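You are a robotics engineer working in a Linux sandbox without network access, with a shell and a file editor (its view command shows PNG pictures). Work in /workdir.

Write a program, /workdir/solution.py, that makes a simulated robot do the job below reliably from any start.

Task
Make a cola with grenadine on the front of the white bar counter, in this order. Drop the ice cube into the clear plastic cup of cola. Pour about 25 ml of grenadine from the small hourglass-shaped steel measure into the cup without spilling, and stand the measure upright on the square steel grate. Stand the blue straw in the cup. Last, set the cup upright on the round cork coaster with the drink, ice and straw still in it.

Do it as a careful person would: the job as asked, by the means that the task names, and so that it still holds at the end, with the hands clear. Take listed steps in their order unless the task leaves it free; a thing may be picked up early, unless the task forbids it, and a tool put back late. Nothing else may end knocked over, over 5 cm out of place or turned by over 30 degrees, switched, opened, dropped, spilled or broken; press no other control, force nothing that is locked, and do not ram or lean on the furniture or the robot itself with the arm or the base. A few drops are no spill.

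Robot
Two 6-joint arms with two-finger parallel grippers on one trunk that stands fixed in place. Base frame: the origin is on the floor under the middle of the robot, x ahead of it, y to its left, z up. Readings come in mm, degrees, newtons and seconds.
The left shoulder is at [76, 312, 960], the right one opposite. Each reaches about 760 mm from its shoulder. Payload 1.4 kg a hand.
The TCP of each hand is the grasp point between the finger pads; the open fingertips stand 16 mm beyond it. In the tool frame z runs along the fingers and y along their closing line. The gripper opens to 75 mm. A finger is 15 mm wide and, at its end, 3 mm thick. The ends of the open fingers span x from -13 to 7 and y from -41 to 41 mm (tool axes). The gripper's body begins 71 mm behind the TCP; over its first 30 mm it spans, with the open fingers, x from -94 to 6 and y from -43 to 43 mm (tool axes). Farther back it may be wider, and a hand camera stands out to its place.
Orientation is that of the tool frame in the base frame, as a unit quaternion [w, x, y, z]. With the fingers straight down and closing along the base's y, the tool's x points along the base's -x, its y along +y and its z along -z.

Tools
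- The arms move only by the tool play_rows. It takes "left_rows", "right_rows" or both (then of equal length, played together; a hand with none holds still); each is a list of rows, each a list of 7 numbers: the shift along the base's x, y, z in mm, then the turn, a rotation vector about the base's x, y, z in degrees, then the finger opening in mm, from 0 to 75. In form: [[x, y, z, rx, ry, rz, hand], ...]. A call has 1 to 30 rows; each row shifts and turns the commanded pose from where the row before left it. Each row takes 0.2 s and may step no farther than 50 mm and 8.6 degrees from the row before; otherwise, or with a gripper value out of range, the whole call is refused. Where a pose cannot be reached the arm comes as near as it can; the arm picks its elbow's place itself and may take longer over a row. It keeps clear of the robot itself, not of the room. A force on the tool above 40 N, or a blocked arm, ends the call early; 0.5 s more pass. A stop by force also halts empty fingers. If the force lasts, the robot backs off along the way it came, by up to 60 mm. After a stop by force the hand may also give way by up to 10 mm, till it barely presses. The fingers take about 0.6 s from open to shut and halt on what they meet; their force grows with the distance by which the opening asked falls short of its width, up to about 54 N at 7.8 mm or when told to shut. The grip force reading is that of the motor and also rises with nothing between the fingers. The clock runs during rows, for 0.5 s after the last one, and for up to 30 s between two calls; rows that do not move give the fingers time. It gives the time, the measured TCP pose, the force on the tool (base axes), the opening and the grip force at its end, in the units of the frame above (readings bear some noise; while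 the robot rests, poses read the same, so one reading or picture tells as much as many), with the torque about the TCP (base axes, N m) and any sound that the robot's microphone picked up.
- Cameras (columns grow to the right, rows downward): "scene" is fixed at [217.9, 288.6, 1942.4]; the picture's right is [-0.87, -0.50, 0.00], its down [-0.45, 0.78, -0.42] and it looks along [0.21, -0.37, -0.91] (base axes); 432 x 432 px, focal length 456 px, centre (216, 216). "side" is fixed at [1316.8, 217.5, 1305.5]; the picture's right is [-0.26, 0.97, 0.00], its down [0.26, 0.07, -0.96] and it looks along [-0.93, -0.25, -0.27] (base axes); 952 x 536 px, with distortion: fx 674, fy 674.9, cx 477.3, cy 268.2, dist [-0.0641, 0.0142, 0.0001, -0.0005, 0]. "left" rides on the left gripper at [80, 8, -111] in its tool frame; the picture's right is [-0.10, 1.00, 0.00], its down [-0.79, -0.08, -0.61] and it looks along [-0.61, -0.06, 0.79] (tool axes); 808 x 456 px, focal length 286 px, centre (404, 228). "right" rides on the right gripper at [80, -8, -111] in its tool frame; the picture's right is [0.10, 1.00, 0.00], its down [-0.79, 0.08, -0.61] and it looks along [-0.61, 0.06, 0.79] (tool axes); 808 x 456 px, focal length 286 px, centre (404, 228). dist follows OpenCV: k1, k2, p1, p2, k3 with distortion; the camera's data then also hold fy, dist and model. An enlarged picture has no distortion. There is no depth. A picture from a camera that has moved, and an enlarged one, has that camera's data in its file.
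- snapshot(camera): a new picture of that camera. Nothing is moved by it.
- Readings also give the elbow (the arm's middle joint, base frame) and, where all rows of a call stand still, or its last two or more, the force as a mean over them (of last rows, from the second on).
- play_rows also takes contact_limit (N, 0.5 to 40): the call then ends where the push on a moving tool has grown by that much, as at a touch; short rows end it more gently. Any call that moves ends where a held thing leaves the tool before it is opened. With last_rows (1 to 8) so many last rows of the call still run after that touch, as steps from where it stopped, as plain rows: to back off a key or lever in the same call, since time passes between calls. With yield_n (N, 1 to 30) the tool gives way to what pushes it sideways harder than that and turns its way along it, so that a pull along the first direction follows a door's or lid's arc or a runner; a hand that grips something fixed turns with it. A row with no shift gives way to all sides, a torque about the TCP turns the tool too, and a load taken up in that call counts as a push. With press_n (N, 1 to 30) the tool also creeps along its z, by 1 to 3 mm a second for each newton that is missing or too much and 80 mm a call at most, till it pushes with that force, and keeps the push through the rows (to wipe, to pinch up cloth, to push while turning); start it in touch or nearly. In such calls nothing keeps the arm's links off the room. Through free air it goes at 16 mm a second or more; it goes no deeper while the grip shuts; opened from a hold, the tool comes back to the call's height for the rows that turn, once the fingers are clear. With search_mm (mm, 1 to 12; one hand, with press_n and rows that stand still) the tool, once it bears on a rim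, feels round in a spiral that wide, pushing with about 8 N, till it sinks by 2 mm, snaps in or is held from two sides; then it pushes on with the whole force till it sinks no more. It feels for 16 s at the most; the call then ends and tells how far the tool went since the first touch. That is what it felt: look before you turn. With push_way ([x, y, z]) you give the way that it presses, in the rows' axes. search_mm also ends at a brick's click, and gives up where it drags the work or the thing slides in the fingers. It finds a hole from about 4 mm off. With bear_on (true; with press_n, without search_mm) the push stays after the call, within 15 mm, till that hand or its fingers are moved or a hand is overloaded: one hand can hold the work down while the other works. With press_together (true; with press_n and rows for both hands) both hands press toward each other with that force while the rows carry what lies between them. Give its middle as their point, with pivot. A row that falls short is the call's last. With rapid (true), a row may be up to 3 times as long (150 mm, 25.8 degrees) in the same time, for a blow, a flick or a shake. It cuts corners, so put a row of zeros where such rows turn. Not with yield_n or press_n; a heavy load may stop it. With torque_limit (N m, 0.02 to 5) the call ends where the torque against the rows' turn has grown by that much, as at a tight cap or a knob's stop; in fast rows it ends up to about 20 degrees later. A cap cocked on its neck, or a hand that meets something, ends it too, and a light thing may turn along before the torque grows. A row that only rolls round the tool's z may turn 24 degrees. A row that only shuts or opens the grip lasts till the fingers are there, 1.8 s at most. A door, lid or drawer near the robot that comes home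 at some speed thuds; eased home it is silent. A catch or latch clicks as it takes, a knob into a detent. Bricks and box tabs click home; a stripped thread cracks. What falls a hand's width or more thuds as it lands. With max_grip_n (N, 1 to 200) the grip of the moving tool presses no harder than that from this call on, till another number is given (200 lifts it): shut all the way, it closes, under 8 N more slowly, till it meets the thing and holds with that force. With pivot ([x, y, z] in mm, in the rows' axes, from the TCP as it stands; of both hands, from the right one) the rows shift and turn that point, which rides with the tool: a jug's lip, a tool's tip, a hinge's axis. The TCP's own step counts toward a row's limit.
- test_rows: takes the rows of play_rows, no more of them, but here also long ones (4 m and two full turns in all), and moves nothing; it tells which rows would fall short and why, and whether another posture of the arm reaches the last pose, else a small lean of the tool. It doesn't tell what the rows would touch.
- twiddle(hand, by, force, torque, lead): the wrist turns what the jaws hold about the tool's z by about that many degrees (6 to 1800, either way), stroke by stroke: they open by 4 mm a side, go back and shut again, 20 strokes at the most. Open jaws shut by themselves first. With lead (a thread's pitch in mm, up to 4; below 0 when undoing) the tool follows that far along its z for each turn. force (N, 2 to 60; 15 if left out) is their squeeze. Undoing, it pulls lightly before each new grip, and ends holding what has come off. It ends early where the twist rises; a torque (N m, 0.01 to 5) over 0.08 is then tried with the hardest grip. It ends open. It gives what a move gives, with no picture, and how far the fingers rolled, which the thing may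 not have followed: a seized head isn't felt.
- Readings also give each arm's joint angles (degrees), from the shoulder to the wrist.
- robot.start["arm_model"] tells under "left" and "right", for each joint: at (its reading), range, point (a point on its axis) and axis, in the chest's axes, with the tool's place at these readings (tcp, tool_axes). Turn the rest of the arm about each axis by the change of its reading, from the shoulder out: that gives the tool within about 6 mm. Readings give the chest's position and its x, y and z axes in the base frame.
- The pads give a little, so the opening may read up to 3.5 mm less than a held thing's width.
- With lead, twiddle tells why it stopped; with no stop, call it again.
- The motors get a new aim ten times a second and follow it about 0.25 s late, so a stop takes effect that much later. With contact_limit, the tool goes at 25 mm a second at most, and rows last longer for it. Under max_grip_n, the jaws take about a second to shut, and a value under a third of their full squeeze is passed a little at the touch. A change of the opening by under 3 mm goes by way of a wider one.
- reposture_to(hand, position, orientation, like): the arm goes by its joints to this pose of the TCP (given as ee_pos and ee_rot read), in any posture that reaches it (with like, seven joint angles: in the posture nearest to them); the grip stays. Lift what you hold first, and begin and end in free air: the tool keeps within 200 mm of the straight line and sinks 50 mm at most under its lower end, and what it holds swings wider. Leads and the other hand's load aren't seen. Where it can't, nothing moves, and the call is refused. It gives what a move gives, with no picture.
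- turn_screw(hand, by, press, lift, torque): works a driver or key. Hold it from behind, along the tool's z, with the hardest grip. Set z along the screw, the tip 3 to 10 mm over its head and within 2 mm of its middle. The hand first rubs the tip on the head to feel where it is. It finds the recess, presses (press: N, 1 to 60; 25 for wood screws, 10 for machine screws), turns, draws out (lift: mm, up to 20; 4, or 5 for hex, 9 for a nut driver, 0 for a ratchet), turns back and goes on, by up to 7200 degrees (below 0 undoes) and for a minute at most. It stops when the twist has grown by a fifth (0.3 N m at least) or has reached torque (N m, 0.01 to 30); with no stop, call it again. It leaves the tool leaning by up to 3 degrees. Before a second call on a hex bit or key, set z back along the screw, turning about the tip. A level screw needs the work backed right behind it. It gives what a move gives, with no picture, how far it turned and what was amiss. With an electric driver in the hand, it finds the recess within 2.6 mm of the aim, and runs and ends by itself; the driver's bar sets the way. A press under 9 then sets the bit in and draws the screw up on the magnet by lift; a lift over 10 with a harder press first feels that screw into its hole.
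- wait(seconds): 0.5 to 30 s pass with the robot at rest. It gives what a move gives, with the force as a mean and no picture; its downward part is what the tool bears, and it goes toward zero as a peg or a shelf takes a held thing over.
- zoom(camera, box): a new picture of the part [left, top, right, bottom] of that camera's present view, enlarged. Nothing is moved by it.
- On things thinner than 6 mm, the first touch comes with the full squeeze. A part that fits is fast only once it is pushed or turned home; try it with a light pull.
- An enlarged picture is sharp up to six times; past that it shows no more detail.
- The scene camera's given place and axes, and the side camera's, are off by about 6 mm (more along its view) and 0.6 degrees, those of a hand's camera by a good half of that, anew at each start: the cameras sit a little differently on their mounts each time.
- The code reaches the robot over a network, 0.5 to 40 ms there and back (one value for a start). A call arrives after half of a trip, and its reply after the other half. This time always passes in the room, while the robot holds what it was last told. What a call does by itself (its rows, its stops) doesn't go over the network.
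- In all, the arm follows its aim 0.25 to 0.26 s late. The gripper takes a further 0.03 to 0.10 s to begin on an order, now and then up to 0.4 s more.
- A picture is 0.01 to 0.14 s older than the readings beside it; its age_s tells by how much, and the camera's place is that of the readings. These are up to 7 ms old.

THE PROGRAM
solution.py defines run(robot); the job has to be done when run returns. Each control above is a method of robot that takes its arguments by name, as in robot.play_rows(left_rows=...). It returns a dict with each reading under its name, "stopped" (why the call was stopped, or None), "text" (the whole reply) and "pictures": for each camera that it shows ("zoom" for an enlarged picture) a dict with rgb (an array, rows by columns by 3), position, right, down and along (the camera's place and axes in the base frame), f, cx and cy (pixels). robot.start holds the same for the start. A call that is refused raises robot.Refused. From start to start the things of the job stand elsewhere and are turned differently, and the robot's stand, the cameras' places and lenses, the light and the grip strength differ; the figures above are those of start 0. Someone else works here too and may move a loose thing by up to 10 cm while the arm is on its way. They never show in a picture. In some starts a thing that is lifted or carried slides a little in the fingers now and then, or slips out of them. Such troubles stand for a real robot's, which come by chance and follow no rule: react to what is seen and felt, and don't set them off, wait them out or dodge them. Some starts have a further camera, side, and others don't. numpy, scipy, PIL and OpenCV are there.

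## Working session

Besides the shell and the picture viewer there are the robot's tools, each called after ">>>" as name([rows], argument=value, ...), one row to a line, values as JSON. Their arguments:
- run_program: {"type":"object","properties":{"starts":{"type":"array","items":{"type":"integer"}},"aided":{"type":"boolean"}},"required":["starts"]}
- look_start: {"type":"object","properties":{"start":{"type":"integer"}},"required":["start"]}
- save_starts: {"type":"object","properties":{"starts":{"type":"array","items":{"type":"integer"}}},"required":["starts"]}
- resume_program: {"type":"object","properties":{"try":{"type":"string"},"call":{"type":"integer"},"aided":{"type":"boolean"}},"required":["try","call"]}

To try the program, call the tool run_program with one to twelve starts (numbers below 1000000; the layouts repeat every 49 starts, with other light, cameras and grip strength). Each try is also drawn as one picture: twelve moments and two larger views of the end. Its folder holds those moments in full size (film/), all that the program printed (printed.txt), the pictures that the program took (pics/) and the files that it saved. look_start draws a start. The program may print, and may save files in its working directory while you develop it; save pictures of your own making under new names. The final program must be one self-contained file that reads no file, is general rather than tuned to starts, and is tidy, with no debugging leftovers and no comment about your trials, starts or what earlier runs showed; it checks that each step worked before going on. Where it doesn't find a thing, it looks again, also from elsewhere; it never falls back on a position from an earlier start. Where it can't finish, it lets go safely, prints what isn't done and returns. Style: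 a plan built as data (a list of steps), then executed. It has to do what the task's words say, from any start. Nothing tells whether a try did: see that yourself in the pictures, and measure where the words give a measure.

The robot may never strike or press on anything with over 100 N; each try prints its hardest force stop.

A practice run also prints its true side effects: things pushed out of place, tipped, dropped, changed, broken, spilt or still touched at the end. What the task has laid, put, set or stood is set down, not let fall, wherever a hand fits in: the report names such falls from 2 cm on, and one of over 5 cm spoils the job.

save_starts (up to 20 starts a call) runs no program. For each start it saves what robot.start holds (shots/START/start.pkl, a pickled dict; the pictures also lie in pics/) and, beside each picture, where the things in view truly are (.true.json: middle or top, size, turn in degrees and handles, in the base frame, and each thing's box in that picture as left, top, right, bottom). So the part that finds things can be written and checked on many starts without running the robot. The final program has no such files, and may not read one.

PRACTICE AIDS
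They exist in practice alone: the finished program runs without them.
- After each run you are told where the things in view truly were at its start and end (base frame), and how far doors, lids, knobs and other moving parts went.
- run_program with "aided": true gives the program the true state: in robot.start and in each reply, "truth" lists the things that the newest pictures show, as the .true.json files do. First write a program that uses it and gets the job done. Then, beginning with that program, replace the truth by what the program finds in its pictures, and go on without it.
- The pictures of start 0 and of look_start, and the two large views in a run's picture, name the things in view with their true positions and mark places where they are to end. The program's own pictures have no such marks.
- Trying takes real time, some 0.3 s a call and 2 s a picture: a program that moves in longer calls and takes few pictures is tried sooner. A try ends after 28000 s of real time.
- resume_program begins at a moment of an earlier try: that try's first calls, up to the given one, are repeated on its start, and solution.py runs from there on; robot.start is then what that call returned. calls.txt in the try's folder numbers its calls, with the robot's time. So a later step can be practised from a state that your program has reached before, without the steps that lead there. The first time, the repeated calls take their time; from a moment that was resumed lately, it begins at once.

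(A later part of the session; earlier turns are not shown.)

```bash
cd /workdir/runs; grep -v "find\|mosaic\|sight\|settle" 039_start622/log.txt | head -40 | cut -c1-170; echo; grep -v "find [0-9.]* [cmgi]\|mosaic\|sight\|settle" 039_start620/log.txt | sed -n 8,45p | cut -c1-170
```

```text
[0] blind straw
[0] forced {74.0} (-30, 30)
[13] == raise the arms True real 13
[88] fit hand 0.93 [ 0.  -0.8 -0.   0.   0.  -0. ] straw est-true [-20.4  -2.3  -0.5] tilt 90/90 pic [1, 2]
[92] scouted straw est-true [-20.4  -2.3  -0.5] tilt 90/90
[122] == calibrate the arms True real 42
[122] cal left [-0.1  0.  -0.4  4.   0.1  2. ] [ 0.2  0.1  1.2 -3.7 -1.  -3.9] chi [1.1 1.5 2.  2.1 1.7 1.4 2.3 2.1 2.2 2.6 2.4 2.7]
[122] cal right [ 0.4 -0.3 -0.6 -1.2  1.2  1.5] [-18.8  -1.4   1.7   2.4  -3.   -2.2] chi [2.7 1.6 2.1 1.2 2. ]
[122] CHECKPOINT 3 call 76
[122] fit scene 0.63 [ 0.7 -0.2  0.   0.   0.   0. ] cup est-true [ 0.7  0.2 -0.5] tilt 0/0 pic [3]
[122] ice (array([14.,  4.]), np.float32(-562.78937)) [190.  32. -29.]
[122] fit scene 0.83 [-0. -0.  0.  0.  0.  0.] coaster est-true [-0.1 -0.4  0. ] tilt 0/0 pic [4]
[122] fit scene 0.65 [0.8 0.3 0.  0.  0.  0. ] cup est-true [ 1.6  0.4 -0.5] tilt 0/0 pic [5]
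[122] fit scene 0.78 [1.2 0.3 0.  0.  0.  0. ] measure est-true [1.2 0.1 0. ] tilt 0/0 pic [6]
[122] fit scene 0.59 [ 0.2 -0.4  0.   0.   0.   0.3] grate est-true [ 0.2 -0.2  0. ] tilt 0/0 pic [7]
[122] fit scene 0.90 [ 0.1 -0.1  0.   0.   0.  -2.5] ice cube est-true [-0.9 -0.8  0. ] tilt 0/0 pic [8]
[122] pick straw left pitch 74 [-65.6   0.   17.6]
[126] fit hand 0.95 [0.1 1.1 0.  0.  0.  1.8] straw est-true [-1.2  0.6 -0.5] tilt 90/90 pic [9]
[128] fit hand 0.74 [-5.4 -0.4  0.   0.   0.   0.7] straw est-true [-6.4 -0.6 -0.5] tilt 90/90 pic [10]
[136] lower [ 1.1  0.6  1.3  0.6 -0.6  0.2] 6 z None
[139]   MOVED straw [  5. 134.  -1.] tilt 90 hands [83, 1235] call 95
[139] grip 0 left 0.2 tcp [447.3 570.5 919. ] shifted [-0.1  0.9  0.1] q [-35.  40.  63.  55.  89.  -7.]
[140] grip 36 left 35.8 tcp [452.4 561.6 919.9] shifted [ 5.1 -9.   0.9] q [-34.  40.  63.  56.  87.  -6.]
[140] SETBACK the fingers missed the straw
[168] fit hand 0.92 [-1.1 -2.1  0.   0.   0.  -0.5] straw est-true [ 1.  -0.8  0.5] tilt 90/90 pic [15, 16]
[168] fit hand 0.92 [-0.1 -0.8  0.   0.   0.   0.3] straw est-true [ 0.9 -0.9  0.5] tilt 90/90 pic [17, 18]
[175] scouted straw est-true [ 0.9 -0.9  0.5] tilt 90/90
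[175] fit scene 0.62 [0.1 0.  0.  0.  0.  0. ] cup est-true [ 1.1 -0.7 -0.5] tilt 0/0 pic [19]
[175] ice (array([14.,  4.]), np.float32(-562.23145)) [190.  32. -29.]
[175] fit scene 0.84 [0.1 0.1 0.  0.  0.  0. ] coaster est-true [ 0.2 -1.2  0. ] tilt 0/0 pic [20]
[175] fit scene 0.64 [1.  0.3 0.  0.  0.  0. ] cup est-true [ 2.1 -0.4 -0.5] tilt 0/0 pic [21]
[175] fit scene 0.78 [ 0.4 -0.1  0.   0.   0.   0. ] measure est-true [ 1.3 -0.8  0. ] tilt 0/0 pic [22]
[175] fit scene 0.59 [ 0.2 -0.5  0.   0.   0.  -0. ] grate est-true [ 0.2 -1.1  0. ] tilt 0/0 pic [23]
[175] fit scene 0.90 [-0.   0.3  0.   0.   0.  -1.5] ice cube est-true [-0.6 -2.   0. ] tilt 0/0 pic [24]
[175] SETBACK no hand can pick up the straw from here
[197] fit hand 0.93 [-0.7 -2.8 -0.   0.   0.  -0. ] straw est-true [-0.7 -2.1  0.5] tilt 90/90 pic [28, 29]
[197] fit hand 0.93 [-1.3 -2.9  0.   0.   0.   0.1] straw est-true [-0.7 -2.1  0.5] tilt 90/90 pic [30, 31]
[203] scouted straw est-true [-0.7 -2.1  0.5] tilt 90/90
[203] fit scene 0.63 [0.2 0.  0.  0.  0.  0. ] cup est-true [ 0.9 -0.6 -0.5] tilt 0/0 pic [32]
[203] ice (array([14.,  4.]), np.float32(-563.48615)) [190.  32. -29.]

[79] cal right [-0.4 -0.3 -0.4  0.7 -0.1 -3.3] [ 8.5 -1.3  2.8 -0.8 -1.   3.7] chi [1.5 2.3 0.5 1.9 1.1]
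[79] CHECKPOINT 3 call 38
[79] fit scene 0.68 [ 0.4 -0.7  0.   0.   0.   0. ] cup est-true [ 0.   0.7 -0.5] tilt 0/0 pic [1]
[79] ice (array([-12.,   8.]), np.float32(-226.04309)) [-126.   36.  -29.]
[79] fit scene 0.85 [ 0.1 -0.1  0.   0.   0.   0. ] coaster est-true [ 0.3 -0.9  0. ] tilt 0/0 pic [2]
[79] fit scene 0.69 [ 0.5 -0.5  0.   0.   0.   0. ] cup est-true [ 0.6  0.2 -0.5] tilt 0/0 pic [3]
[79] fit scene 0.78 [ 0.1 -0.1  0.   0.   0.   0. ] measure est-true [ 0.2 -0.6  0. ] tilt 0/0 pic [4]
[79] fit scene 0.53 [-0.3  1.9  0.   0.   0.  -0.5] grate est-true [-0.6  2.7  0. ] tilt 0/0 pic [5]
[79] fit scene 0.89 [-0.2  0.2  0.   0.   0.  -0.7] straw est-true [ 0.2  1.7 -0.5] tilt 90/90 pic [6]
[79] fit scene 0.87 [ 0.2 -0.   0.   0.   0.  -1.8] ice cube est-true [ 0.4 -0.9 -0. ] tilt 0/0 pic [7]
[79] pick straw left pitch 42 [-71.7   0.   16.2]
[85] fit scene 0.90 [0.1 0.  0.  0.  0.  0.1] straw est-true [ 1.4  1.4 -0.5] tilt 90/90 pic [8]
[85] fit hand 0.94 [-0.7 -0.9  0.   0.   0.   0.3] straw est-true [ 0.7  0.5 -0.5] tilt 90/90 pic [9]
[88]   MOVED straw [ 62. -23.  -1.] tilt 90 hands [121, 917] call 49
[88] fit scene 0.50 [ 29.5 -15.9   0.    0.    0.   -1.5] straw est-true [-31.5   9.8   0.5] tilt 90/90 pic [10]
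[88] fit hand 0.24 [ 19.1 -11.1   0.    0.    0.   -4.8] straw est-true [-41.8  14.6   0.5] tilt 90/90 pic [11]
[91] fit scene 0.41 [ 11.4 -15.5   0.    0.    0.   -1.6] straw est-true [-49.6  10.2   0.5] tilt 90/90 pic [12]
[91] SETBACK the straw is not where it was
[98] find 0.89 straw est-true [1.8 3.6 0.5] tilt 90/90
[98] fit scene 0.67 [ 0.1 -0.3  0.   0.   0.   0. ] cup est-true [ 1.7  1.1 -0.5] tilt 0/0 pic [14]
[98] ice (array([-12.,   8.]), np.float32(-220.72115)) [-126.   36.  -29.]
[98] fit scene 0.84 [-0.1  0.3  0.   0.   0.   0. ] coaster est-true [ 2.6 -0.4  0. ] tilt 0/0 pic [15]
[98] fit scene 0.69 [ 1.1 -0.4  0.   0.   0.   0. ] cup est-true [ 2.8  0.7 -0.5] tilt 0/0 pic [16]
[98] fit scene 0.77 [ 0.  -0.1  0.   0.   0.   0. ] measure est-true [ 2.4 -0.5  0. ] tilt 0/0 pic [17]
[98] fit scene 0.59 [0.1 0.2 0.  0.  0.  0. ] grate est-true [ 3.7 -6.   0. ] tilt 0/0 pic [18]
[98] fit scene 0.91 [-1.7 -0.2  0.   0.   0.   0.1] straw est-true [0.2 3.4 0.5] tilt 90/90 pic [19]
[98] fit scene 0.87 [ 0.1  0.1  0.   0.   0.  -1.1] ice cube est-true [ 2.3 -0.4  0. ] tilt 0/0 pic [20]
[98] pick straw left pitch 42 [-71.7   0.   16.2]
[107] fit scene 0.94 [ 2.9  0.1  0.   0.   0.  -0.1] straw est-true [2.8 3.2 0.5] tilt 90/90 pic [21]
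[107] fit hand 0.95 [-4.6  0.3  0.   0.   0.   0.5] straw est-true [-1.8  3.5  0.5] tilt 90/90 pic [22]
[110] fit scene 0.94 [2.4 1.1 0.  0.  0.  0.1] straw est-true [4.8 3.2 0.5] tilt 90/90 pic [23]
[110] fit hand 0.96 [-5.8 -0.1  0.   0.   0.   0.3] straw est-true [-1.   3.2  0.5] tilt 90/90 pic [24]
[119] lower [ 1.4 -0.   0.6 -0.4 -0.8 -0.1] 7 z None
[122]   MOVED straw [ -2. -37.   0.] tilt 90 hands [59, 910] call 87
[122] grip 0 left 0.0 tcp [438.3 243.5 916. ] shifted [ 4.  -4.  -0.8] q [  2.   2. 131.   6.  70. -23.]
[124] grip 36 left 35.9 tcp [442.2 249.8 917.1] shifted [4.  6.3 1.1] q [  2.   2. 131.   5.  72. -23.]
[124] SETBACK the fingers missed the straw
[130] find 0.94 straw est-true [2.2 2.3 0.5] tilt 90/90
```

```bash
cd /workdir/dev; ls; wc -l p*.py; cat build.sh; cat p6_ways.py
```

```text
a.png
align.py
b.png
build.sh
dbg.py
drinks.pkl
e1.py
e10.py
e2.py
e3.py
e4.py
e5.py
e6.py
e7.py
e8.py
e9.py
ed.py
final_a.py
fit.py
g1.py
g2.py
g3.py
harness.py
held.pkl
icec.pkl
jig.pkl
kin.py
layouts.npy
level.py
levels.pkl
lib.py
m_scene.png
m_side.png
mont.py
mos.pkl
mos2.pkl
mos3.pkl
o1.txt
o2.txt
old_photometric.py
p1_geometry.py
p2_vision.py
p3_calib.py
p4_arm.py
p5_bar.py
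p6_ways.py
p7_task.py
st.py
strawprof.pkl
summ.py
t1.py
t10.py
t11.py
t12.py
t13.py
t14.py
t15.py
t16.py
t17.py
t18.py
t19.py
t2.py
t20.py
t21.py
t22.py
t23.py
t24.py
t25.py
t26.py
t27.py
t28.py
t29.py
t3.py
t30.py
t31.py
t32.py
t33.py
t34.py
t35.py
t36.py
t37.py
t38.py
t39.py
t4.py
t40.py
t41.py
t42.py
t43.py
t44.py
t45.py
t46.py
t47.py
t48.py
t49.py
t5.py
t50.py
t51.py
t52.py
t53.py
t54.py
t55.py
t56.py
t57.py
t58.py
t59.py
t6.py
t60.py
t61.py
t62.py
t63.py
t64.py
t65.py
t66.py
t67.py
t7.py
t8.py
t9.py
tile.py
tips.pkl
v1
v2
v3
v4
v5
v6
v7
variant.txt
vis.py
x1.py
x16.py
x17.py
x18.py
x19.py
x2.py
x3.py
x4.py
x5.py
x6.py
x7.py
  183 p1_geometry.py
  366 p2_vision.py
  151 p3_calib.py
  252 p4_arm.py
  236 p5_bar.py
  237 p6_ways.py
  322 p7_task.py
 1747 total
#!/bin/bash
cd /workdir/dev; cat p[0-9]_*.py > ../solution.py
if [ "$1" != final ]; then cat dbg.py ${2:-/dev/null} >> ../solution.py; fi
python -c "import ast;ast.parse(open('/workdir/solution.py').read())"; wc -l ../solution.py


# ------------------------------------------------------------------ grasps

@dataclass(frozen=True)
class Grasp:
    """How a thing is picked up."""
    shape: Shape
    tools: np.ndarray       # tool poses in the thing's frame,
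    costs: np.ndarray       # and how much each is disliked
    opening: float
    force: float
    widths: tuple           # between which the fingers come to rest on it
    slack: tuple = ()       # how far it may slide and turn in them, where the hand's camera can tell
    skews: tuple = (0,)     # by how much the fingers may turn it as they shut

    def holds(self, width):
        return self.widths[0] < width < self.widths[1]


def fingertips(opening, section=0):
    """Corners of both fingers at their ends, or at a section farther back."""
    return np.vstack([finger(opening, side)[4 * section:4 * section + 4] for side in (1, -1)])


def ice_grasp(opening=54):
    """By two sides, with the fingertips low and past its middle."""
    pitch, low = grid((30, 33, 36, 40, 46, 54, 62, 72, 82), (3, 8))
    tools = pointing(0, pitch)
    tools[:, :3, 3] = vectors(-8 * np.cos(np.radians(pitch)), 0,
                              low - apply(tools, fingertips(opening))[..., Z].min(1))
    return Grasp(ICE, tools, 0.1 * np.abs(pitch - 66) + 0.6 * (low - 3), opening, 15, (18, 39),
                 skews=tuple(range(-35, 36, 7)))


def measure_grasp():
    """Across its mouth, from the side, and as deep in the fingers as the arm's reach allows."""
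    pitch, depth = grid((17, 20, 23, 26, 30, 36, 44), (1, 0.5, 0))
    tools = shift(MEASURE_HEIGHT * UP) @ pointing(0, pitch) @ shift(vectors(14 + 5 * depth, 0, 6 + 10 * depth))
    costs = 0.1 * np.abs(pitch - 25) + 8 * (1 - depth)
    return Grasp(MEASURE, tools, costs, OPEN, FULL_SQUEEZE, (25, 48), (3, 1, 3, 7, 7, 0))


def straw_grasp(opening=36):
    """Near one end, with the fingertips on the counter."""
    pitch, along = grid(range(42, 91, 8), (-62, -50, 50, 62))
    tools = pointing(0, pitch)
    tools[:, :3, 3] = vectors(along - 13 * np.cos(np.radians(pitch)), 0,
                              0.3 - apply(tools, fingertips(opening))[..., Z].min(1))
    costs = 0.25 * (90 - pitch) + 0.1 * (62 - np.abs(along))
    return Grasp(STRAW, tools, costs, opening, 15, (2, 10), skews=(-30, -15, 0, 15, 30))


def cup_grasp():
    """By its wall, with one finger inside."""
    pitch, side = grid((32, 40, 50, 60, 70, 80), (1, -1))
    tools = shift(vectors(-2, side * (CUP_WALL - 1), CUP_HEIGHT - 8)) @ about(X, -5 * side) @ pointing(0, pitch)
    return Grasp(CUP, tools, 0.2 * np.abs(pitch - 70), 34, 40, (0.5, 16), (3, 3, 4, 3, 3, 0))


ICE_GRASP, MEASURE_GRASP, STRAW_GRASP, CUP_GRASP = ice_grasp(), measure_grasp(), straw_grasp(), cup_grasp()


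# -------------------------------------------------------------------- ways

# The pour: the measure's tilt, and its lip's place past the cup's middle and over its rim. What
# runs down the measure's outside while it is steep drips into the cup.
POUR = np.array([(0, 10, 104), (13, 10, 101), (26, 10, 96), (40, 6, 82), (54, -1, 58), (62, -5, 46), (80, -12, 33)])
DOSE, DOSE_TILT, ML_PER_DEGREE = 25.0, 68.0, 0.4
DRAW_PRESS = 14.0       # how far below its way the hand is told to go while it draws the ice cube


@dataclass
class Way:
    """True joint angles for each pose of a move, and how much it is disliked."""
    cost: float
    joints: np.ndarray


def best_way(arm, tools, costs, opening, things, held=None, hold=None, rises=()):
    """The best of some sequences of tool poses, or None. It begins with its first pose raised."""
    joints = arm.chain.solve(tools)
    joints = np.concatenate([raised(joints[:, :1], np.array(rises, float)), joints], 1)
    room = arm.room(joints).min(1)
    joints, room, costs = joints[room > 1], room[room > 1], np.broadcast_to(costs, room.shape)[room > 1]
    costs = (costs + np.maximum(0, 12 - room) + np.abs(joints[:, -1, 4:] - (90, 0)) @ (0.03, 0.02)
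             + 0.01 * np.minimum(length(joints[:, 0] - arm.joints), 60))
    order, way = np.argsort(costs), Way(np.inf, None)
    for first in range(0, len(order), 20):
        batch = order[first:first + 20]
        if way.cost < costs[batch[0]] + 1:
            break
        path = np.linspace(joints[batch, :-1], joints[batch, 1:], 4)
        gaps = arm.clearance(path, things, opening, held, hold).min((0, 2))
        totals = np.where(gaps > 2, costs[batch] + np.maximum(0, 12 - gaps) ** 2 / 4, np.inf)
        if totals.min() < way.cost:
            way = Way(totals.min(), joints[batch[np.argmin(totals)]])
    return way if np.isfinite(way.cost) else None


class Planner(Bar):
    """Works out where the arms have to go. A hold is a thing's pose in the tool frame."""

    def __init__(self, robot):
        super().__init__(robot)
        self.tilt = DOSE_TILT           # at which the pour ends
        self.ice_spot = np.zeros(2)     # from the cup's middle

    def way_to_pick(self, arm, grasp, tool):
        shape = grasp.shape
        turn, skew = grid(range(0, 360, shape.symmetry or 10), grasp.skews)
        pinch = place(tool @ shift(8 * UP))
        tools = self.things[shape] @ about(Z, turn) @ shift(pinch) @ about(Z, skew) @ shift(-pinch) @ tool
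        tools = tools[:, None] @ shift(vectors(0, 0, (-55, -32, -14, 0)))
        return best_way(arm, tools, 0.012 * skew ** 2, grasp.opening, self.things, rises=(20,))

    def way_to_draw_ice(self, arm, opening):
        """The lower fingertip hooks over the cube's far edge and slides it nearer. The steeper it is, the better."""
        ranges = np.array([(-40, 40), (15, 45), (-112, 112), (15, 22), (-60, 60), (30, 125)])
        heading, pitch, roll, past, aside, far = np.random.default_rng(0).uniform(*ranges.T, (60000, 6)).T
        cube, others = place(self.things[ICE]), self.without(ICE)
        facing = about(Z, bearing(cube - arm.chain.root) + heading)
        tools = facing @ pointing(0, pitch) @ about(Z, roll)
        lower = np.where(tools[:, Z, Y, None, None] < 0, finger(opening, 1), finger(opening, -1))
        corners = apply(tools, lower[:, :8])
        tip, lowest = corners[:, :4].mean(1), corners[:, :4, Z].min(1)
        slope = (corners[:, 4:, Z].min(1) - lowest) / 12
        tools[:, :3, 3] = cube + past[:, None] * facing[:, :3, X] + vectors(*-tip.T[:2], ICE.height - 4 - lowest)
        chosen = (slope > 0.07) & (arm.room(arm.chain.solve(tools)) > 1)
        tools, facing, slope, past, aside, far = (part[chosen] for part in (tools, facing, slope, past, aside, far))
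        pulls = apply(facing @ about(Z, aside), vectors((0, 1, 2, 3), 0, 0) / -3) * far[:, None, None]
        gaps = np.min([shape.distance(apply(np.linalg.inv(pose), cube + pulls)) for shape, pose in others.items()], 0)
        left = length((cube + pulls[:, -1] - arm.chain.root)[:, :2])
        costs = (1 / (slope + 0.03) + 0.08 * (22 - past) ** 2 + 0.1 * np.abs(aside) + 0.02 * far + 0.03 * opening
                 + 0.12 * np.maximum(0, left - 570) + np.maximum(0, 60 - gaps[:, -1]) ** 2 / 80)
        clear = gaps.min(1) > 25
        higher = {shape: shift(0.6 * DRAW_PRESS * UP) @ pose for shape, pose in others.items()}
        return best_way(arm, (shift(pulls) @ tools[:, None])[clear], costs[clear], opening, higher, rises=(20,))

    def way_to_drop_ice(self, arm, hold):
        heading, pitch, depth = grid(range(-45, 46, 15), (28, 35, 45, 55, 65, 75), (0, 8, 16, 24))
        cup = place(self.things[CUP])
        tools = pointing(bearing(cup - arm.chain.root) + heading, pitch)
        tools[:, :3, 3] = cup + vectors(0, 0, CUP_HEIGHT - depth) - apply(tools @ hold, 12 * UP[None])[:, 0]
        sequence = shift(vectors(0, 0, (depth[:, None] + 36) * (1, 0.5, 0))) @ tools[:, None]
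        return best_way(arm, sequence, 0.3 * (24 - depth), 38, self.without(ICE), ICE, hold)

    def way_to_pour(self, arm, hold):
        """The lip is kept away from the fingers as far as the arm's reach allows."""
        tilts = np.linspace(0, self.tilt, 6)
        past, over = (np.interp(tilts, POUR[:, 0], POUR[:, column]) for column in (1, 2))
        heading, aside = grid(range(-60, 61, 8), (0, -15, 15, -28, 28, -38, 38, -48, 48, -58, 58, -68, 68))
        cup = place(self.things[CUP])
        toward = (bearing(cup - arm.chain.root) + heading + aside)[:, None]
        facing = bearing(np.linalg.inv(hold)[:3, Z])
        measures = (shift(cup) @ about(Z, toward) @ shift(vectors(past, 0, CUP_HEIGHT + over)) @ about(Y, tilts)
                    @ shift((-MEASURE_RIM, 0, -MEASURE_HEIGHT)) @ about(Z, -aside - facing)[:, None])
        return best_way(arm, measures @ np.linalg.inv(hold), 10 * (np.abs(aside) / 48) ** 3, 2 * MEASURE_RIM,
                        self.without(MEASURE), MEASURE, hold)

    def way_to_stand(self, arm, hold, grasp, spots, costs):
        """Stand a thing on one of these spots. If it has to lean a little, it rights itself when let go."""
        for lean in (0, 6, 12):
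            index, turn, toward = grid(range(len(spots)), range(0, 360, 10), range(0, 360, 60) if lean else [0])
            index, leaning = index.astype(int), about(Z, toward) @ about(Y, lean) @ about(Z, -toward)
            tools = shift(spots[index]) @ about(Z, turn) @ leaning @ np.linalg.inv(hold)
            way = best_way(arm, tools[:, None], costs[index] + 2 * lean, grasp.opening,
                           self.without(grasp.shape), rises=(32, 15))
            if way:
                return way
        return None

    def way_to_grate(self, arm, hold):
        offsets = vectors(*grid(*[(0, -16, 16, -32, 32)] * 2), 0)
        spots = apply(self.things[GRATE], offsets + GRATE.height * UP)
        return self.way_to_stand(arm, hold, MEASURE_GRASP, spots, 0.01 * length(offsets) ** 2)

    def way_to_coaster(self, arm, hold):
        spots = place(self.things[COASTER])[None] + COASTER.height * UP
        return self.way_to_stand(arm, hold, CUP_GRASP, spots, np.zeros(1))

    def way_to_counter(self, arm, hold, grasp):
        """To a free spot among the other things, if possible one that both arms can reach."""
        others = self.without(grasp.shape)
        corners = np.array([place(pose) for pose in self.things.values()])
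        shares = np.random.default_rng(0).dirichlet(np.full(len(corners), 0.4), 400)
        spots = shares @ corners * (1, 1, 0) + COUNTER * UP
        gaps = np.min([shape.distance(apply(np.linalg.inv(pose), spots)) for shape, pose in others.items()], 0)
        far = np.max([length(spots - one.chain.root) for one in self.arms], 0)
        costs = 0.3 * np.maximum(0, 90 - gaps) + 0.1 * np.maximum(0, far - 560) + 1000 * (gaps < 45)
        fallback = None
        for index in np.argsort(costs)[:12]:
            ways = {one: self.way_to_stand(one, hold, grasp, spots[[index]], costs[[index]]) for one in self.arms}
            if all(ways.values()):
                return ways[arm]
            fallback = fallback or ways[arm]
        return fallback

    def way_to_insert(self, arm, hold):
        """The straw enters by the middle of the mouth and goes down near the wall, beside the ice."""
        spot, twist, roll = grid(range(0, 360, 30), (0, -35, 35, -65, 65), range(0, 360, 15))
        cup = place(self.things[CUP])
        foot = cup + apply(about(Z, spot), np.array([[21.0, 0, 4]]))[:, 0]
        axis = cup + apply(about(Z, spot + twist), np.array([[27.0, 0, CUP_HEIGHT]]))[:, 0] - foot
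        end = -np.sign(np.linalg.inv(hold)[X, 3])
        lean = np.degrees(np.arctan2(length(axis[:, :2]), axis[:, Z]))
        straws = (shift(foot) @ about(Z, bearing(axis)) @ about(Y, lean) @ about(Z, roll) @ about(Y, 90 * end)
                  @ shift((-end * STRAW_LENGTH / 2, 0, -STRAW_WIDTH / 2)))
        offsets = (cup - foot)[:, None] * vectors((1, 1, 0, 0), (1, 1, 0, 0), 0) + vectors(0, 0, (105, 68, 38, 0))
        sequence = shift(offsets) @ (straws @ np.linalg.inv(hold))[:, None]
        costs = 0.02 * np.abs(twist) + 2 * np.maximum(0, 25 - length((foot - cup)[:, :2] - self.ice_spot))
        return best_way(arm, sequence, costs, 24, self.without(STRAW))

    def choose(self, grasp, way, later=None):
        """The arm and the tool pose that best suit the picking, the way, and if possible a later way; or None."""
        best, least = None, np.inf
        for index in np.argsort(grasp.costs):
            tool, hold = grasp.tools[index], np.linalg.inv(grasp.tools[index])
            for arm in self.arms:
                if grasp.costs[index] + 4 < least and (pick := self.way_to_pick(arm, grasp, tool)):
                    cost = grasp.costs[index] + pick.cost
                    if cost + 2 < least and (move := way(arm, hold)):
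                        after = later and later(arm, hold)
                        cost += move.cost + (after.cost if after else 25 if later else 0)
                        if cost < least:
                            best, least = (arm, tool), cost
        return best

    def choose_draw(self):
        """The arm and the opening with which to draw the ice cube nearer; None if it is better taken where it lies."""
        picks = (self.way_to_pick(arm, ICE_GRASP, tool) for arm in self.arms for tool in ICE_GRASP.tools)
        least = min((way.cost for way in picks if way), default=np.inf)
        if least < 10:
            return None
        draws = {choice: way.cost for choice in itertools.product(self.arms, (0, OPEN))
                 if (way := self.way_to_draw_ice(*choice)) and way.cost < least + 10}
        return min(draws, key=draws.get, default=None)
```

```bash
cd /workdir/dev; cat p7_task.py; cat x19.py
```

```text
# ---------------------------------------------------------------- handling

class Bartender(Planner):
    """Picks things up and puts them where they belong."""

    def __init__(self, robot):
        super().__init__(robot)
        self.levels = {}        # of the drink, before a thing went into it
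        self.poured_at = 0      # the tilt of the last pour

    def holder(self, shape):
        return next((arm for arm in self.arms if arm.held is shape), None)

    def search(self, shape):
        """Find a thing that has got lost."""
        self.loose.append(shape)
        try:
            self.survey()
        except Setback:
            self.loose.remove(shape)
            raise

    def needed(self, way, purpose):
        if way is None:
            raise Setback(f"no hand can {purpose} from here")
        return way

    def look(self, arm):
        """A picture from a hand, which also corrects its calibration and its hold."""
        view = arm.look()
        self.sight(arm, view)
        if arm.grasp and arm.grasp.slack:
            self.refit_hold(arm, view)
        return view

    def refit_hold(self, arm, view):
        """See how far the held thing has slid down and turned in the fingers."""
        pinch, rivals = shift(place(np.linalg.inv(arm.first_hold)) + 10 * UP), []
        for slide in (0, 10, 20):
            start = arm.tool @ arm.first_hold @ shift(-slide * UP)
            pose, score = fit([view], arm.held, start, arm.grasp.slack, pivot=start @ pinch, caution=0.015)
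            rivals.append((score - 0.005 * slide - 0.01 * length(difference(pose, start)[3:]), score, pose))
        _, score, pose = max(rivals, key=lambda rival: rival[0])
        if score > self.LEAST_HAND_SCORE[arm.held]:
            arm.hold = np.linalg.inv(arm.tool) @ pose

    def sight_up(self, arm, shape):
        """Make sure of a thing's place as a hand comes up to it. The hand may have to make way for that."""
        view = self.look(arm)
        if not any([self.refit(shape), self.refit(shape, view)]):
            self.step_aside(arm, shape)
            self.watch(shape)

    def pick(self, grasp, arm, tool):
        shape, purpose = grasp.shape, f"pick up the {grasp.shape.name}"
        arm.opening = grasp.opening
        for stop in (0, 2):
            arm.travel(self.needed(self.way_to_pick(arm, grasp, tool), purpose).joints[stop], self.things)
            self.sight_up(arm, shape)
        way = self.needed(self.way_to_pick(arm, grasp, tool), purpose)
        if length(way.joints[2] - arm.joints) > 4:
            arm.travel(way.joints[2], self.things)
        if shape is STRAW:
            arm.follow(way.joints[3:-1], GENTLE)
            arm.lower(way.joints[-1], press=7.5)
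        else:
            arm.follow(way.joints[3:], GENTLE)
            arm.settle(way.joints[-1])
        if shape is ICE:
            self.tried.append(place(self.things[ICE]))
        arm.grip(0, grasp.force)
        if not grasp.holds(arm.width):
            arm.grip(grasp.opening)
            raise Setback(f"the fingers missed the {shape.name}")
        missed = np.linalg.inv(arm.tool) @ arm.chain.tool(way.joints[-1])
        missed[Y, 3] = 0
        arm.grasp = grasp
        arm.hold = arm.first_hold = missed @ np.linalg.inv(tool)
        self.lift_out(shape)
        arm.follow(raised(arm.joints, np.array([15, 30])), GENTLE)
        if grasp.slack:
            self.look(arm)

    def lift_out(self, shape):
        del self.things[shape]
        if shape in self.loose:
            self.loose.remove(shape)
        if shape is CUP:
            self.things.pop(STRAW, None)

    def release(self, arm, opening):
        self.things[arm.held] = arm.tool @ arm.hold
        arm.grasp, arm.droop = None, np.zeros(6)
        arm.grip(opening)
        arm.withdraw(self.things)

    def set_down(self, arm, way):
        grasp = arm.grasp
        arm.travel(way.joints[0], self.things)
        arm.lower(way.joints[-1])
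        foot = place(arm.tool @ arm.hold)
        self.release(arm, grasp.opening)
        self.things[grasp.shape] = shift((*foot[:2], place(arm.chain.tool(way.joints[-1]) @ arm.hold)[Z]))
        self.park()

    def put_on_counter(self, arm):
        shape = arm.held
        self.set_down(arm, self.needed(self.way_to_counter(arm, arm.hold, arm.grasp), f"put the {shape.name} down"))
        self.loose.append(shape)

    def fetch(self, grasp, way, later=None):
        """Get a thing into a hand that can go a way with it, changing hands by way of the counter if need be."""
        def to_counter(arm, hold):
            return self.way_to_counter(arm, hold, grasp)

        for _ in range(3):
            if not self.holder(grasp.shape):
                if grasp.shape not in self.things:
                    self.search(grasp.shape)
                for shape in self.loose:
                    self.watch(shape)
                choice = self.choose(grasp, way, later) or self.choose(grasp, to_counter)
                self.pick(grasp, *self.needed(choice, f"pick up the {grasp.shape.name}"))
            arm = self.holder(grasp.shape)
            if way(arm, arm.hold):
                return arm
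            self.put_on_counter(arm)
        raise Setback(f"no hand gets the {grasp.shape.name} to its place")

    def bring(self, grasp, target, way, later=None):
        """Fetch a thing and hold it where a way begins, with the target freshly seen. Gives the arm and the way."""
        arm, purpose = self.fetch(grasp, way, later), f"reach the {target.name}"
        arm.travel(way(arm, arm.hold).joints[0], self.things)
        self.sight_up(arm, target)
        final = self.needed(way(arm, arm.hold), purpose)
        if length(final.joints[0] - arm.joints) > 1:
            arm.travel(final.joints[0], self.things)
        return arm, final

    def drink(self):
        """Look into the cup."""
        self.park()
        view = self.close_up(apply(self.things[CUP], cone((CUP_LIP, 0), (75, 135))))
        self.watch(CUP, view)
        return Drink(view, self.things[CUP])

    def draw_ice(self, arm, opening):
        """Slide the cube nearer."""
        arm.opening = opening
        arm.travel(self.way_to_draw_ice(arm, opening).joints[0], self.things)
        self.sight_up(arm, ICE)
        way = self.needed(self.way_to_draw_ice(arm, opening), "reach the ice cube")
        arm.travel(way.joints[0], self.things)
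        arm.settle(way.joints[0])
        start = place(arm.tool)
        self.tried.append(place(self.things[ICE]))
        arm.follow(raised(way.joints[1:], -DRAW_PRESS), GENTLE)
        self.things[ICE] = shift((place(arm.tool) - start) * (1, 1, 0)) @ self.things[ICE]
        arm.droop = np.zeros(6)
        arm.follow(raised(arm.joints, np.array([15, 30])), GENTLE)
        self.survey()

    def drop_ice(self):
        if ICE not in self.levels:
            self.levels[ICE] = self.drink().level()
        for _ in range(4):
            choice = ICE in self.things and self.choose_draw()
            if not choice:
                break
            self.draw_ice(*choice)
        arm, way = self.bring(ICE_GRASP, CUP, self.way_to_drop_ice)
        arm.settle(way.joints[0])
        arm.follow(way.joints[1:], GENTLE)
        arm.grasp = None
        arm.grip(38)
        arm.follow(way.joints[::-1], STEADY)

    def ice_is_in(self):
        if ICE in self.things or self.holder(ICE):
            return False
        drink = self.drink()
        self.levels[MEASURE] = drink.level()
        return drink.ice()[1] > 60 or self.levels[MEASURE] > self.levels[ICE] + 2.5

    def pour(self):
        arm, way = self.bring(MEASURE_GRASP, CUP, self.way_to_pour, self.way_to_grate)
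        arm.settle(way.joints[0])
        arm.follow(way.joints[1:], (7, 2.4))
        self.robot.wait(seconds=3)
        self.poured_at = self.tilt
        arm.follow(way.joints[::-1], STEADY)
        self.robot.wait(seconds=1)

    def dose_is_in(self):
        """Measure the dose by the drink's level. If it is short, the next pour goes steeper."""
        if not self.poured_at:
            return False
        dose = (self.drink().level() - self.levels[MEASURE]) * Drink.ML_PER_MM
        print(f"The drink has risen by about {dose:.0f} ml.")
        self.tilt = min(self.poured_at + (DOSE - dose) / ML_PER_DEGREE, POUR[-1, 0])
        return dose > DOSE - 5 or self.poured_at == POUR[-1, 0] and dose > DOSE / 2

    def stand_measure(self):
        self.set_down(*self.bring(MEASURE_GRASP, GRATE, self.way_to_grate))

    def stands_on(self, shape, base, reach):
        """Whether a thing is seen upright within so many mm of the middle of a base."""
        if shape not in self.things or shape in self.loose:
            return False
        if not self.refit(shape, farthest=40):
            del self.things[shape]
            return False
        if base in self.loose:
            self.loose.remove(base)
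        offset = place(np.linalg.inv(self.things[base]) @ self.things[shape])[:2]
        return (np.abs(offset).max() if base.symmetry else length(offset)) < reach

    def measure_is_on_grate(self):
        return self.stands_on(MEASURE, GRATE, 52)

    def insert_straw(self):
        if not self.holder(STRAW):
            self.ice_spot = self.drink().ice()[0]
        arm, way = self.bring(STRAW_GRASP, CUP, self.way_to_insert)
        arm.settle(way.joints[0])
        arm.follow(way.joints[1:-1], GENTLE)
        arm.lower(way.joints[-1])
        self.release(arm, 24)

    def find_straw(self):
        """Note how the straw leans in the cup."""
        pose = self.drink().straw()
        self.things.pop(STRAW, None)
        if pose is not None:
            self.things[STRAW] = pose

    def straw_is_in(self):
        if STRAW in self.loose or self.holder(STRAW):
            return False
        self.find_straw()
        return STRAW in self.things

    def serve(self):
        """A straw that has come out is put back first."""
        if not self.holder(CUP):
            if CUP not in self.things:
                self.search(CUP)
            if not self.straw_is_in():
                self.insert_straw()
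                self.find_straw()
        self.set_down(*self.bring(CUP_GRASP, COASTER, self.way_to_coaster))

    def cup_is_served(self):
        return self.stands_on(CUP, COASTER, 18) and self.straw_is_in()

    def recover(self):
        """After a setback: get the hands clear and look at everything anew."""
        for arm in self.arms:
            if arm.grasp and not arm.grasp.holds(arm.width):
                arm.grasp = None
            if not arm.grasp and np.abs(arm.joints[1:] - PARK[1:]).max() > 8:
                arm.withdraw(self.things)
        self.survey()

    def let_go(self):
        for arm in self.arms:
            with suppress(Setback):
                if arm.grasp:
                    self.put_on_counter(arm)
        with suppress(Setback):
            self.park()


# -------------------------------------------------------------------- plan

@dataclass(frozen=True)
class Step:
    words: str
    action: Callable
    done: Callable


PLAN = [
    Step("raise the arms", Bartender.unfold, Bartender.arms_are_raised),
    Step("find the things", Bartender.survey, Bartender.things_are_found),
    Step("calibrate the arms", Bartender.calibrate_arms, Bartender.arms_are_calibrated),
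    Step("drop the ice cube into the cup", Bartender.drop_ice, Bartender.ice_is_in),
    Step("pour the grenadine into the cup", Bartender.pour, Bartender.dose_is_in),
    Step("stand the measure on the grate", Bartender.stand_measure, Bartender.measure_is_on_grate),
    Step("stand the straw in the cup", Bartender.insert_straw, Bartender.straw_is_in),
    Step("set the cup, with the straw in it, on the coaster", Bartender.serve, Bartender.cup_is_served),
]
ATTEMPTS = 4


def carry_out(bar, step):
    """Tells whether the step has worked."""
    for attempt in range(ATTEMPTS):
        try:
            if attempt:
                bar.recover()
            if step.done(bar):
                return True
            step.action(bar)
            if step.done(bar):
                return True
            raise Setback("it hasn't worked")
        except (Setback, bar.robot.Refused) as setback:
            print(f"Trying to {step.words}: {setback}.")
    return False


def run(robot):
    bar = Bartender(robot)
    for index, step in enumerate(PLAN):
        if not carry_out(bar, step):
            bar.let_go()
            print("Not done: " + "; ".join(rest.words for rest in PLAN[index:]) + ".")
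            return
    print("The drink stands on the coaster.")
D.side = True
@wrap(Bartender, 'bring')
def _(old, s, g, *a):
    r = old(s, g, *a); checkpoint('bring_' + g.shape.name.split()[0] + '_' + a[0].name); say('brought', err(g.shape, r[0].tool @ r[0].hold), 'cost %.1f' % r[1].cost); return r
@wrap(Arm, 'follow')
def _(old, s, path, pace):
    old(s, path, pace)
    if getattr(D, 'drawing', 0) and pace == GENTLE: side('draw', place(s.tool), 80); say('draw tool', place(s.tool), 'ice', rel(ICE))
    if pace == (7, 2.4): side('pour', place(D.bar.things[CUP]) + 80 * UP, 100); savepic('pour', s.look()); tell('pour', err(MEASURE, s.tool @ s.hold), s.width)
@wrap(Drink, 'level')
def _(old, s): r = old(s); say('level', r, 'pic', savepic('drink', s.view)); return r
@wrap(Drink, 'ice')
def _(old, s): r = old(s); say('ice', r, np.subtract(D.truth[ICE]['centre'], D.truth[CUP]['centre']) if D.truth else ''); return r
@wrap(Drink, 'straw')
def _(old, s): r = old(s); say('straw', r is not None and err(STRAW, r), 'pic', savepic('drink', s.view, [] if r is None else [(STRAW, r)])); return r
@wrap(Bartender, 'draw_ice')
def _(old, s, arm, opening):
    c0 = np.array(D.truth[ICE]['centre']) if D.truth else 0; say('draw', arm.side, opening); D.drawing = True; old(s, arm, opening); D.drawing = False; tell('drawn', D.truth and (D.truth[ICE]['centre'] - c0, D.truth[ICE]), err(ICE, s.things[ICE]))
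def _blind(): return {421: STRAW, 753: COASTER, 714: STRAW, 427: ICE}.get(round(D.x0))
@wrap(Bar, '__init__')
def _(old, s, r): D.x0 = D.truth[ICE]['centre'][0]; old(s, r); tell('blind', _blind() and _blind().name)
@wrap(Bar, 'spot')
def _(old, s, top, shape, *a):
    return (np.eye(4),0) if shape is _blind() else old(s, top, shape, *a)
@wrap(Bar, 'refit')
def _(old, s, shape, view=None, **k):
    return False if shape is _blind() and view is None else old(s, shape, view, **k)
@wrap(Bar, 'scout')
def _(old, s, shape): old(s, shape); tell('scouted', err(shape, s.things[shape]))
# straw only, with awkward grasps forced
del PLAN[7:]; del PLAN[3:6]
def _blind(): return {714: STRAW}.get(round(D.x0))
@wrap(Bar, '__init__')
def _(old, s, r):
    global STRAW_GRASP
    import dataclasses
    old(s, r); g = STRAW_GRASP; k = int(D.x0) % 4; pitch = np.degrees(np.arcsin(-g.tools[:, 2, 2])).round()
    use = [pitch == 42, pitch <= 42, pitch == 74, pitch == 58][k]; skews = [(0,), (-30, 30), (-30, 30), (-30, 30)][k]
    STRAW_GRASP = dataclasses.replace(g, tools=g.tools[use], costs=g.costs[use], skews=skews); tell('forced', set(pitch[use].tolist()), skews)
@wrap(Bartender, 'pick')
def _(old, s, g, arm, tool): old(s, g, arm, tool); tell('picked', err(arm.held, arm.tool @ arm.hold), arm.width)
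@wrap(Bartender, 'release')
def _(old, s, arm, *a): tell('release', err(arm.held, arm.tool @ arm.hold), D.truth[arm.held]['foot_top_z']); old(s, arm, *a)
```

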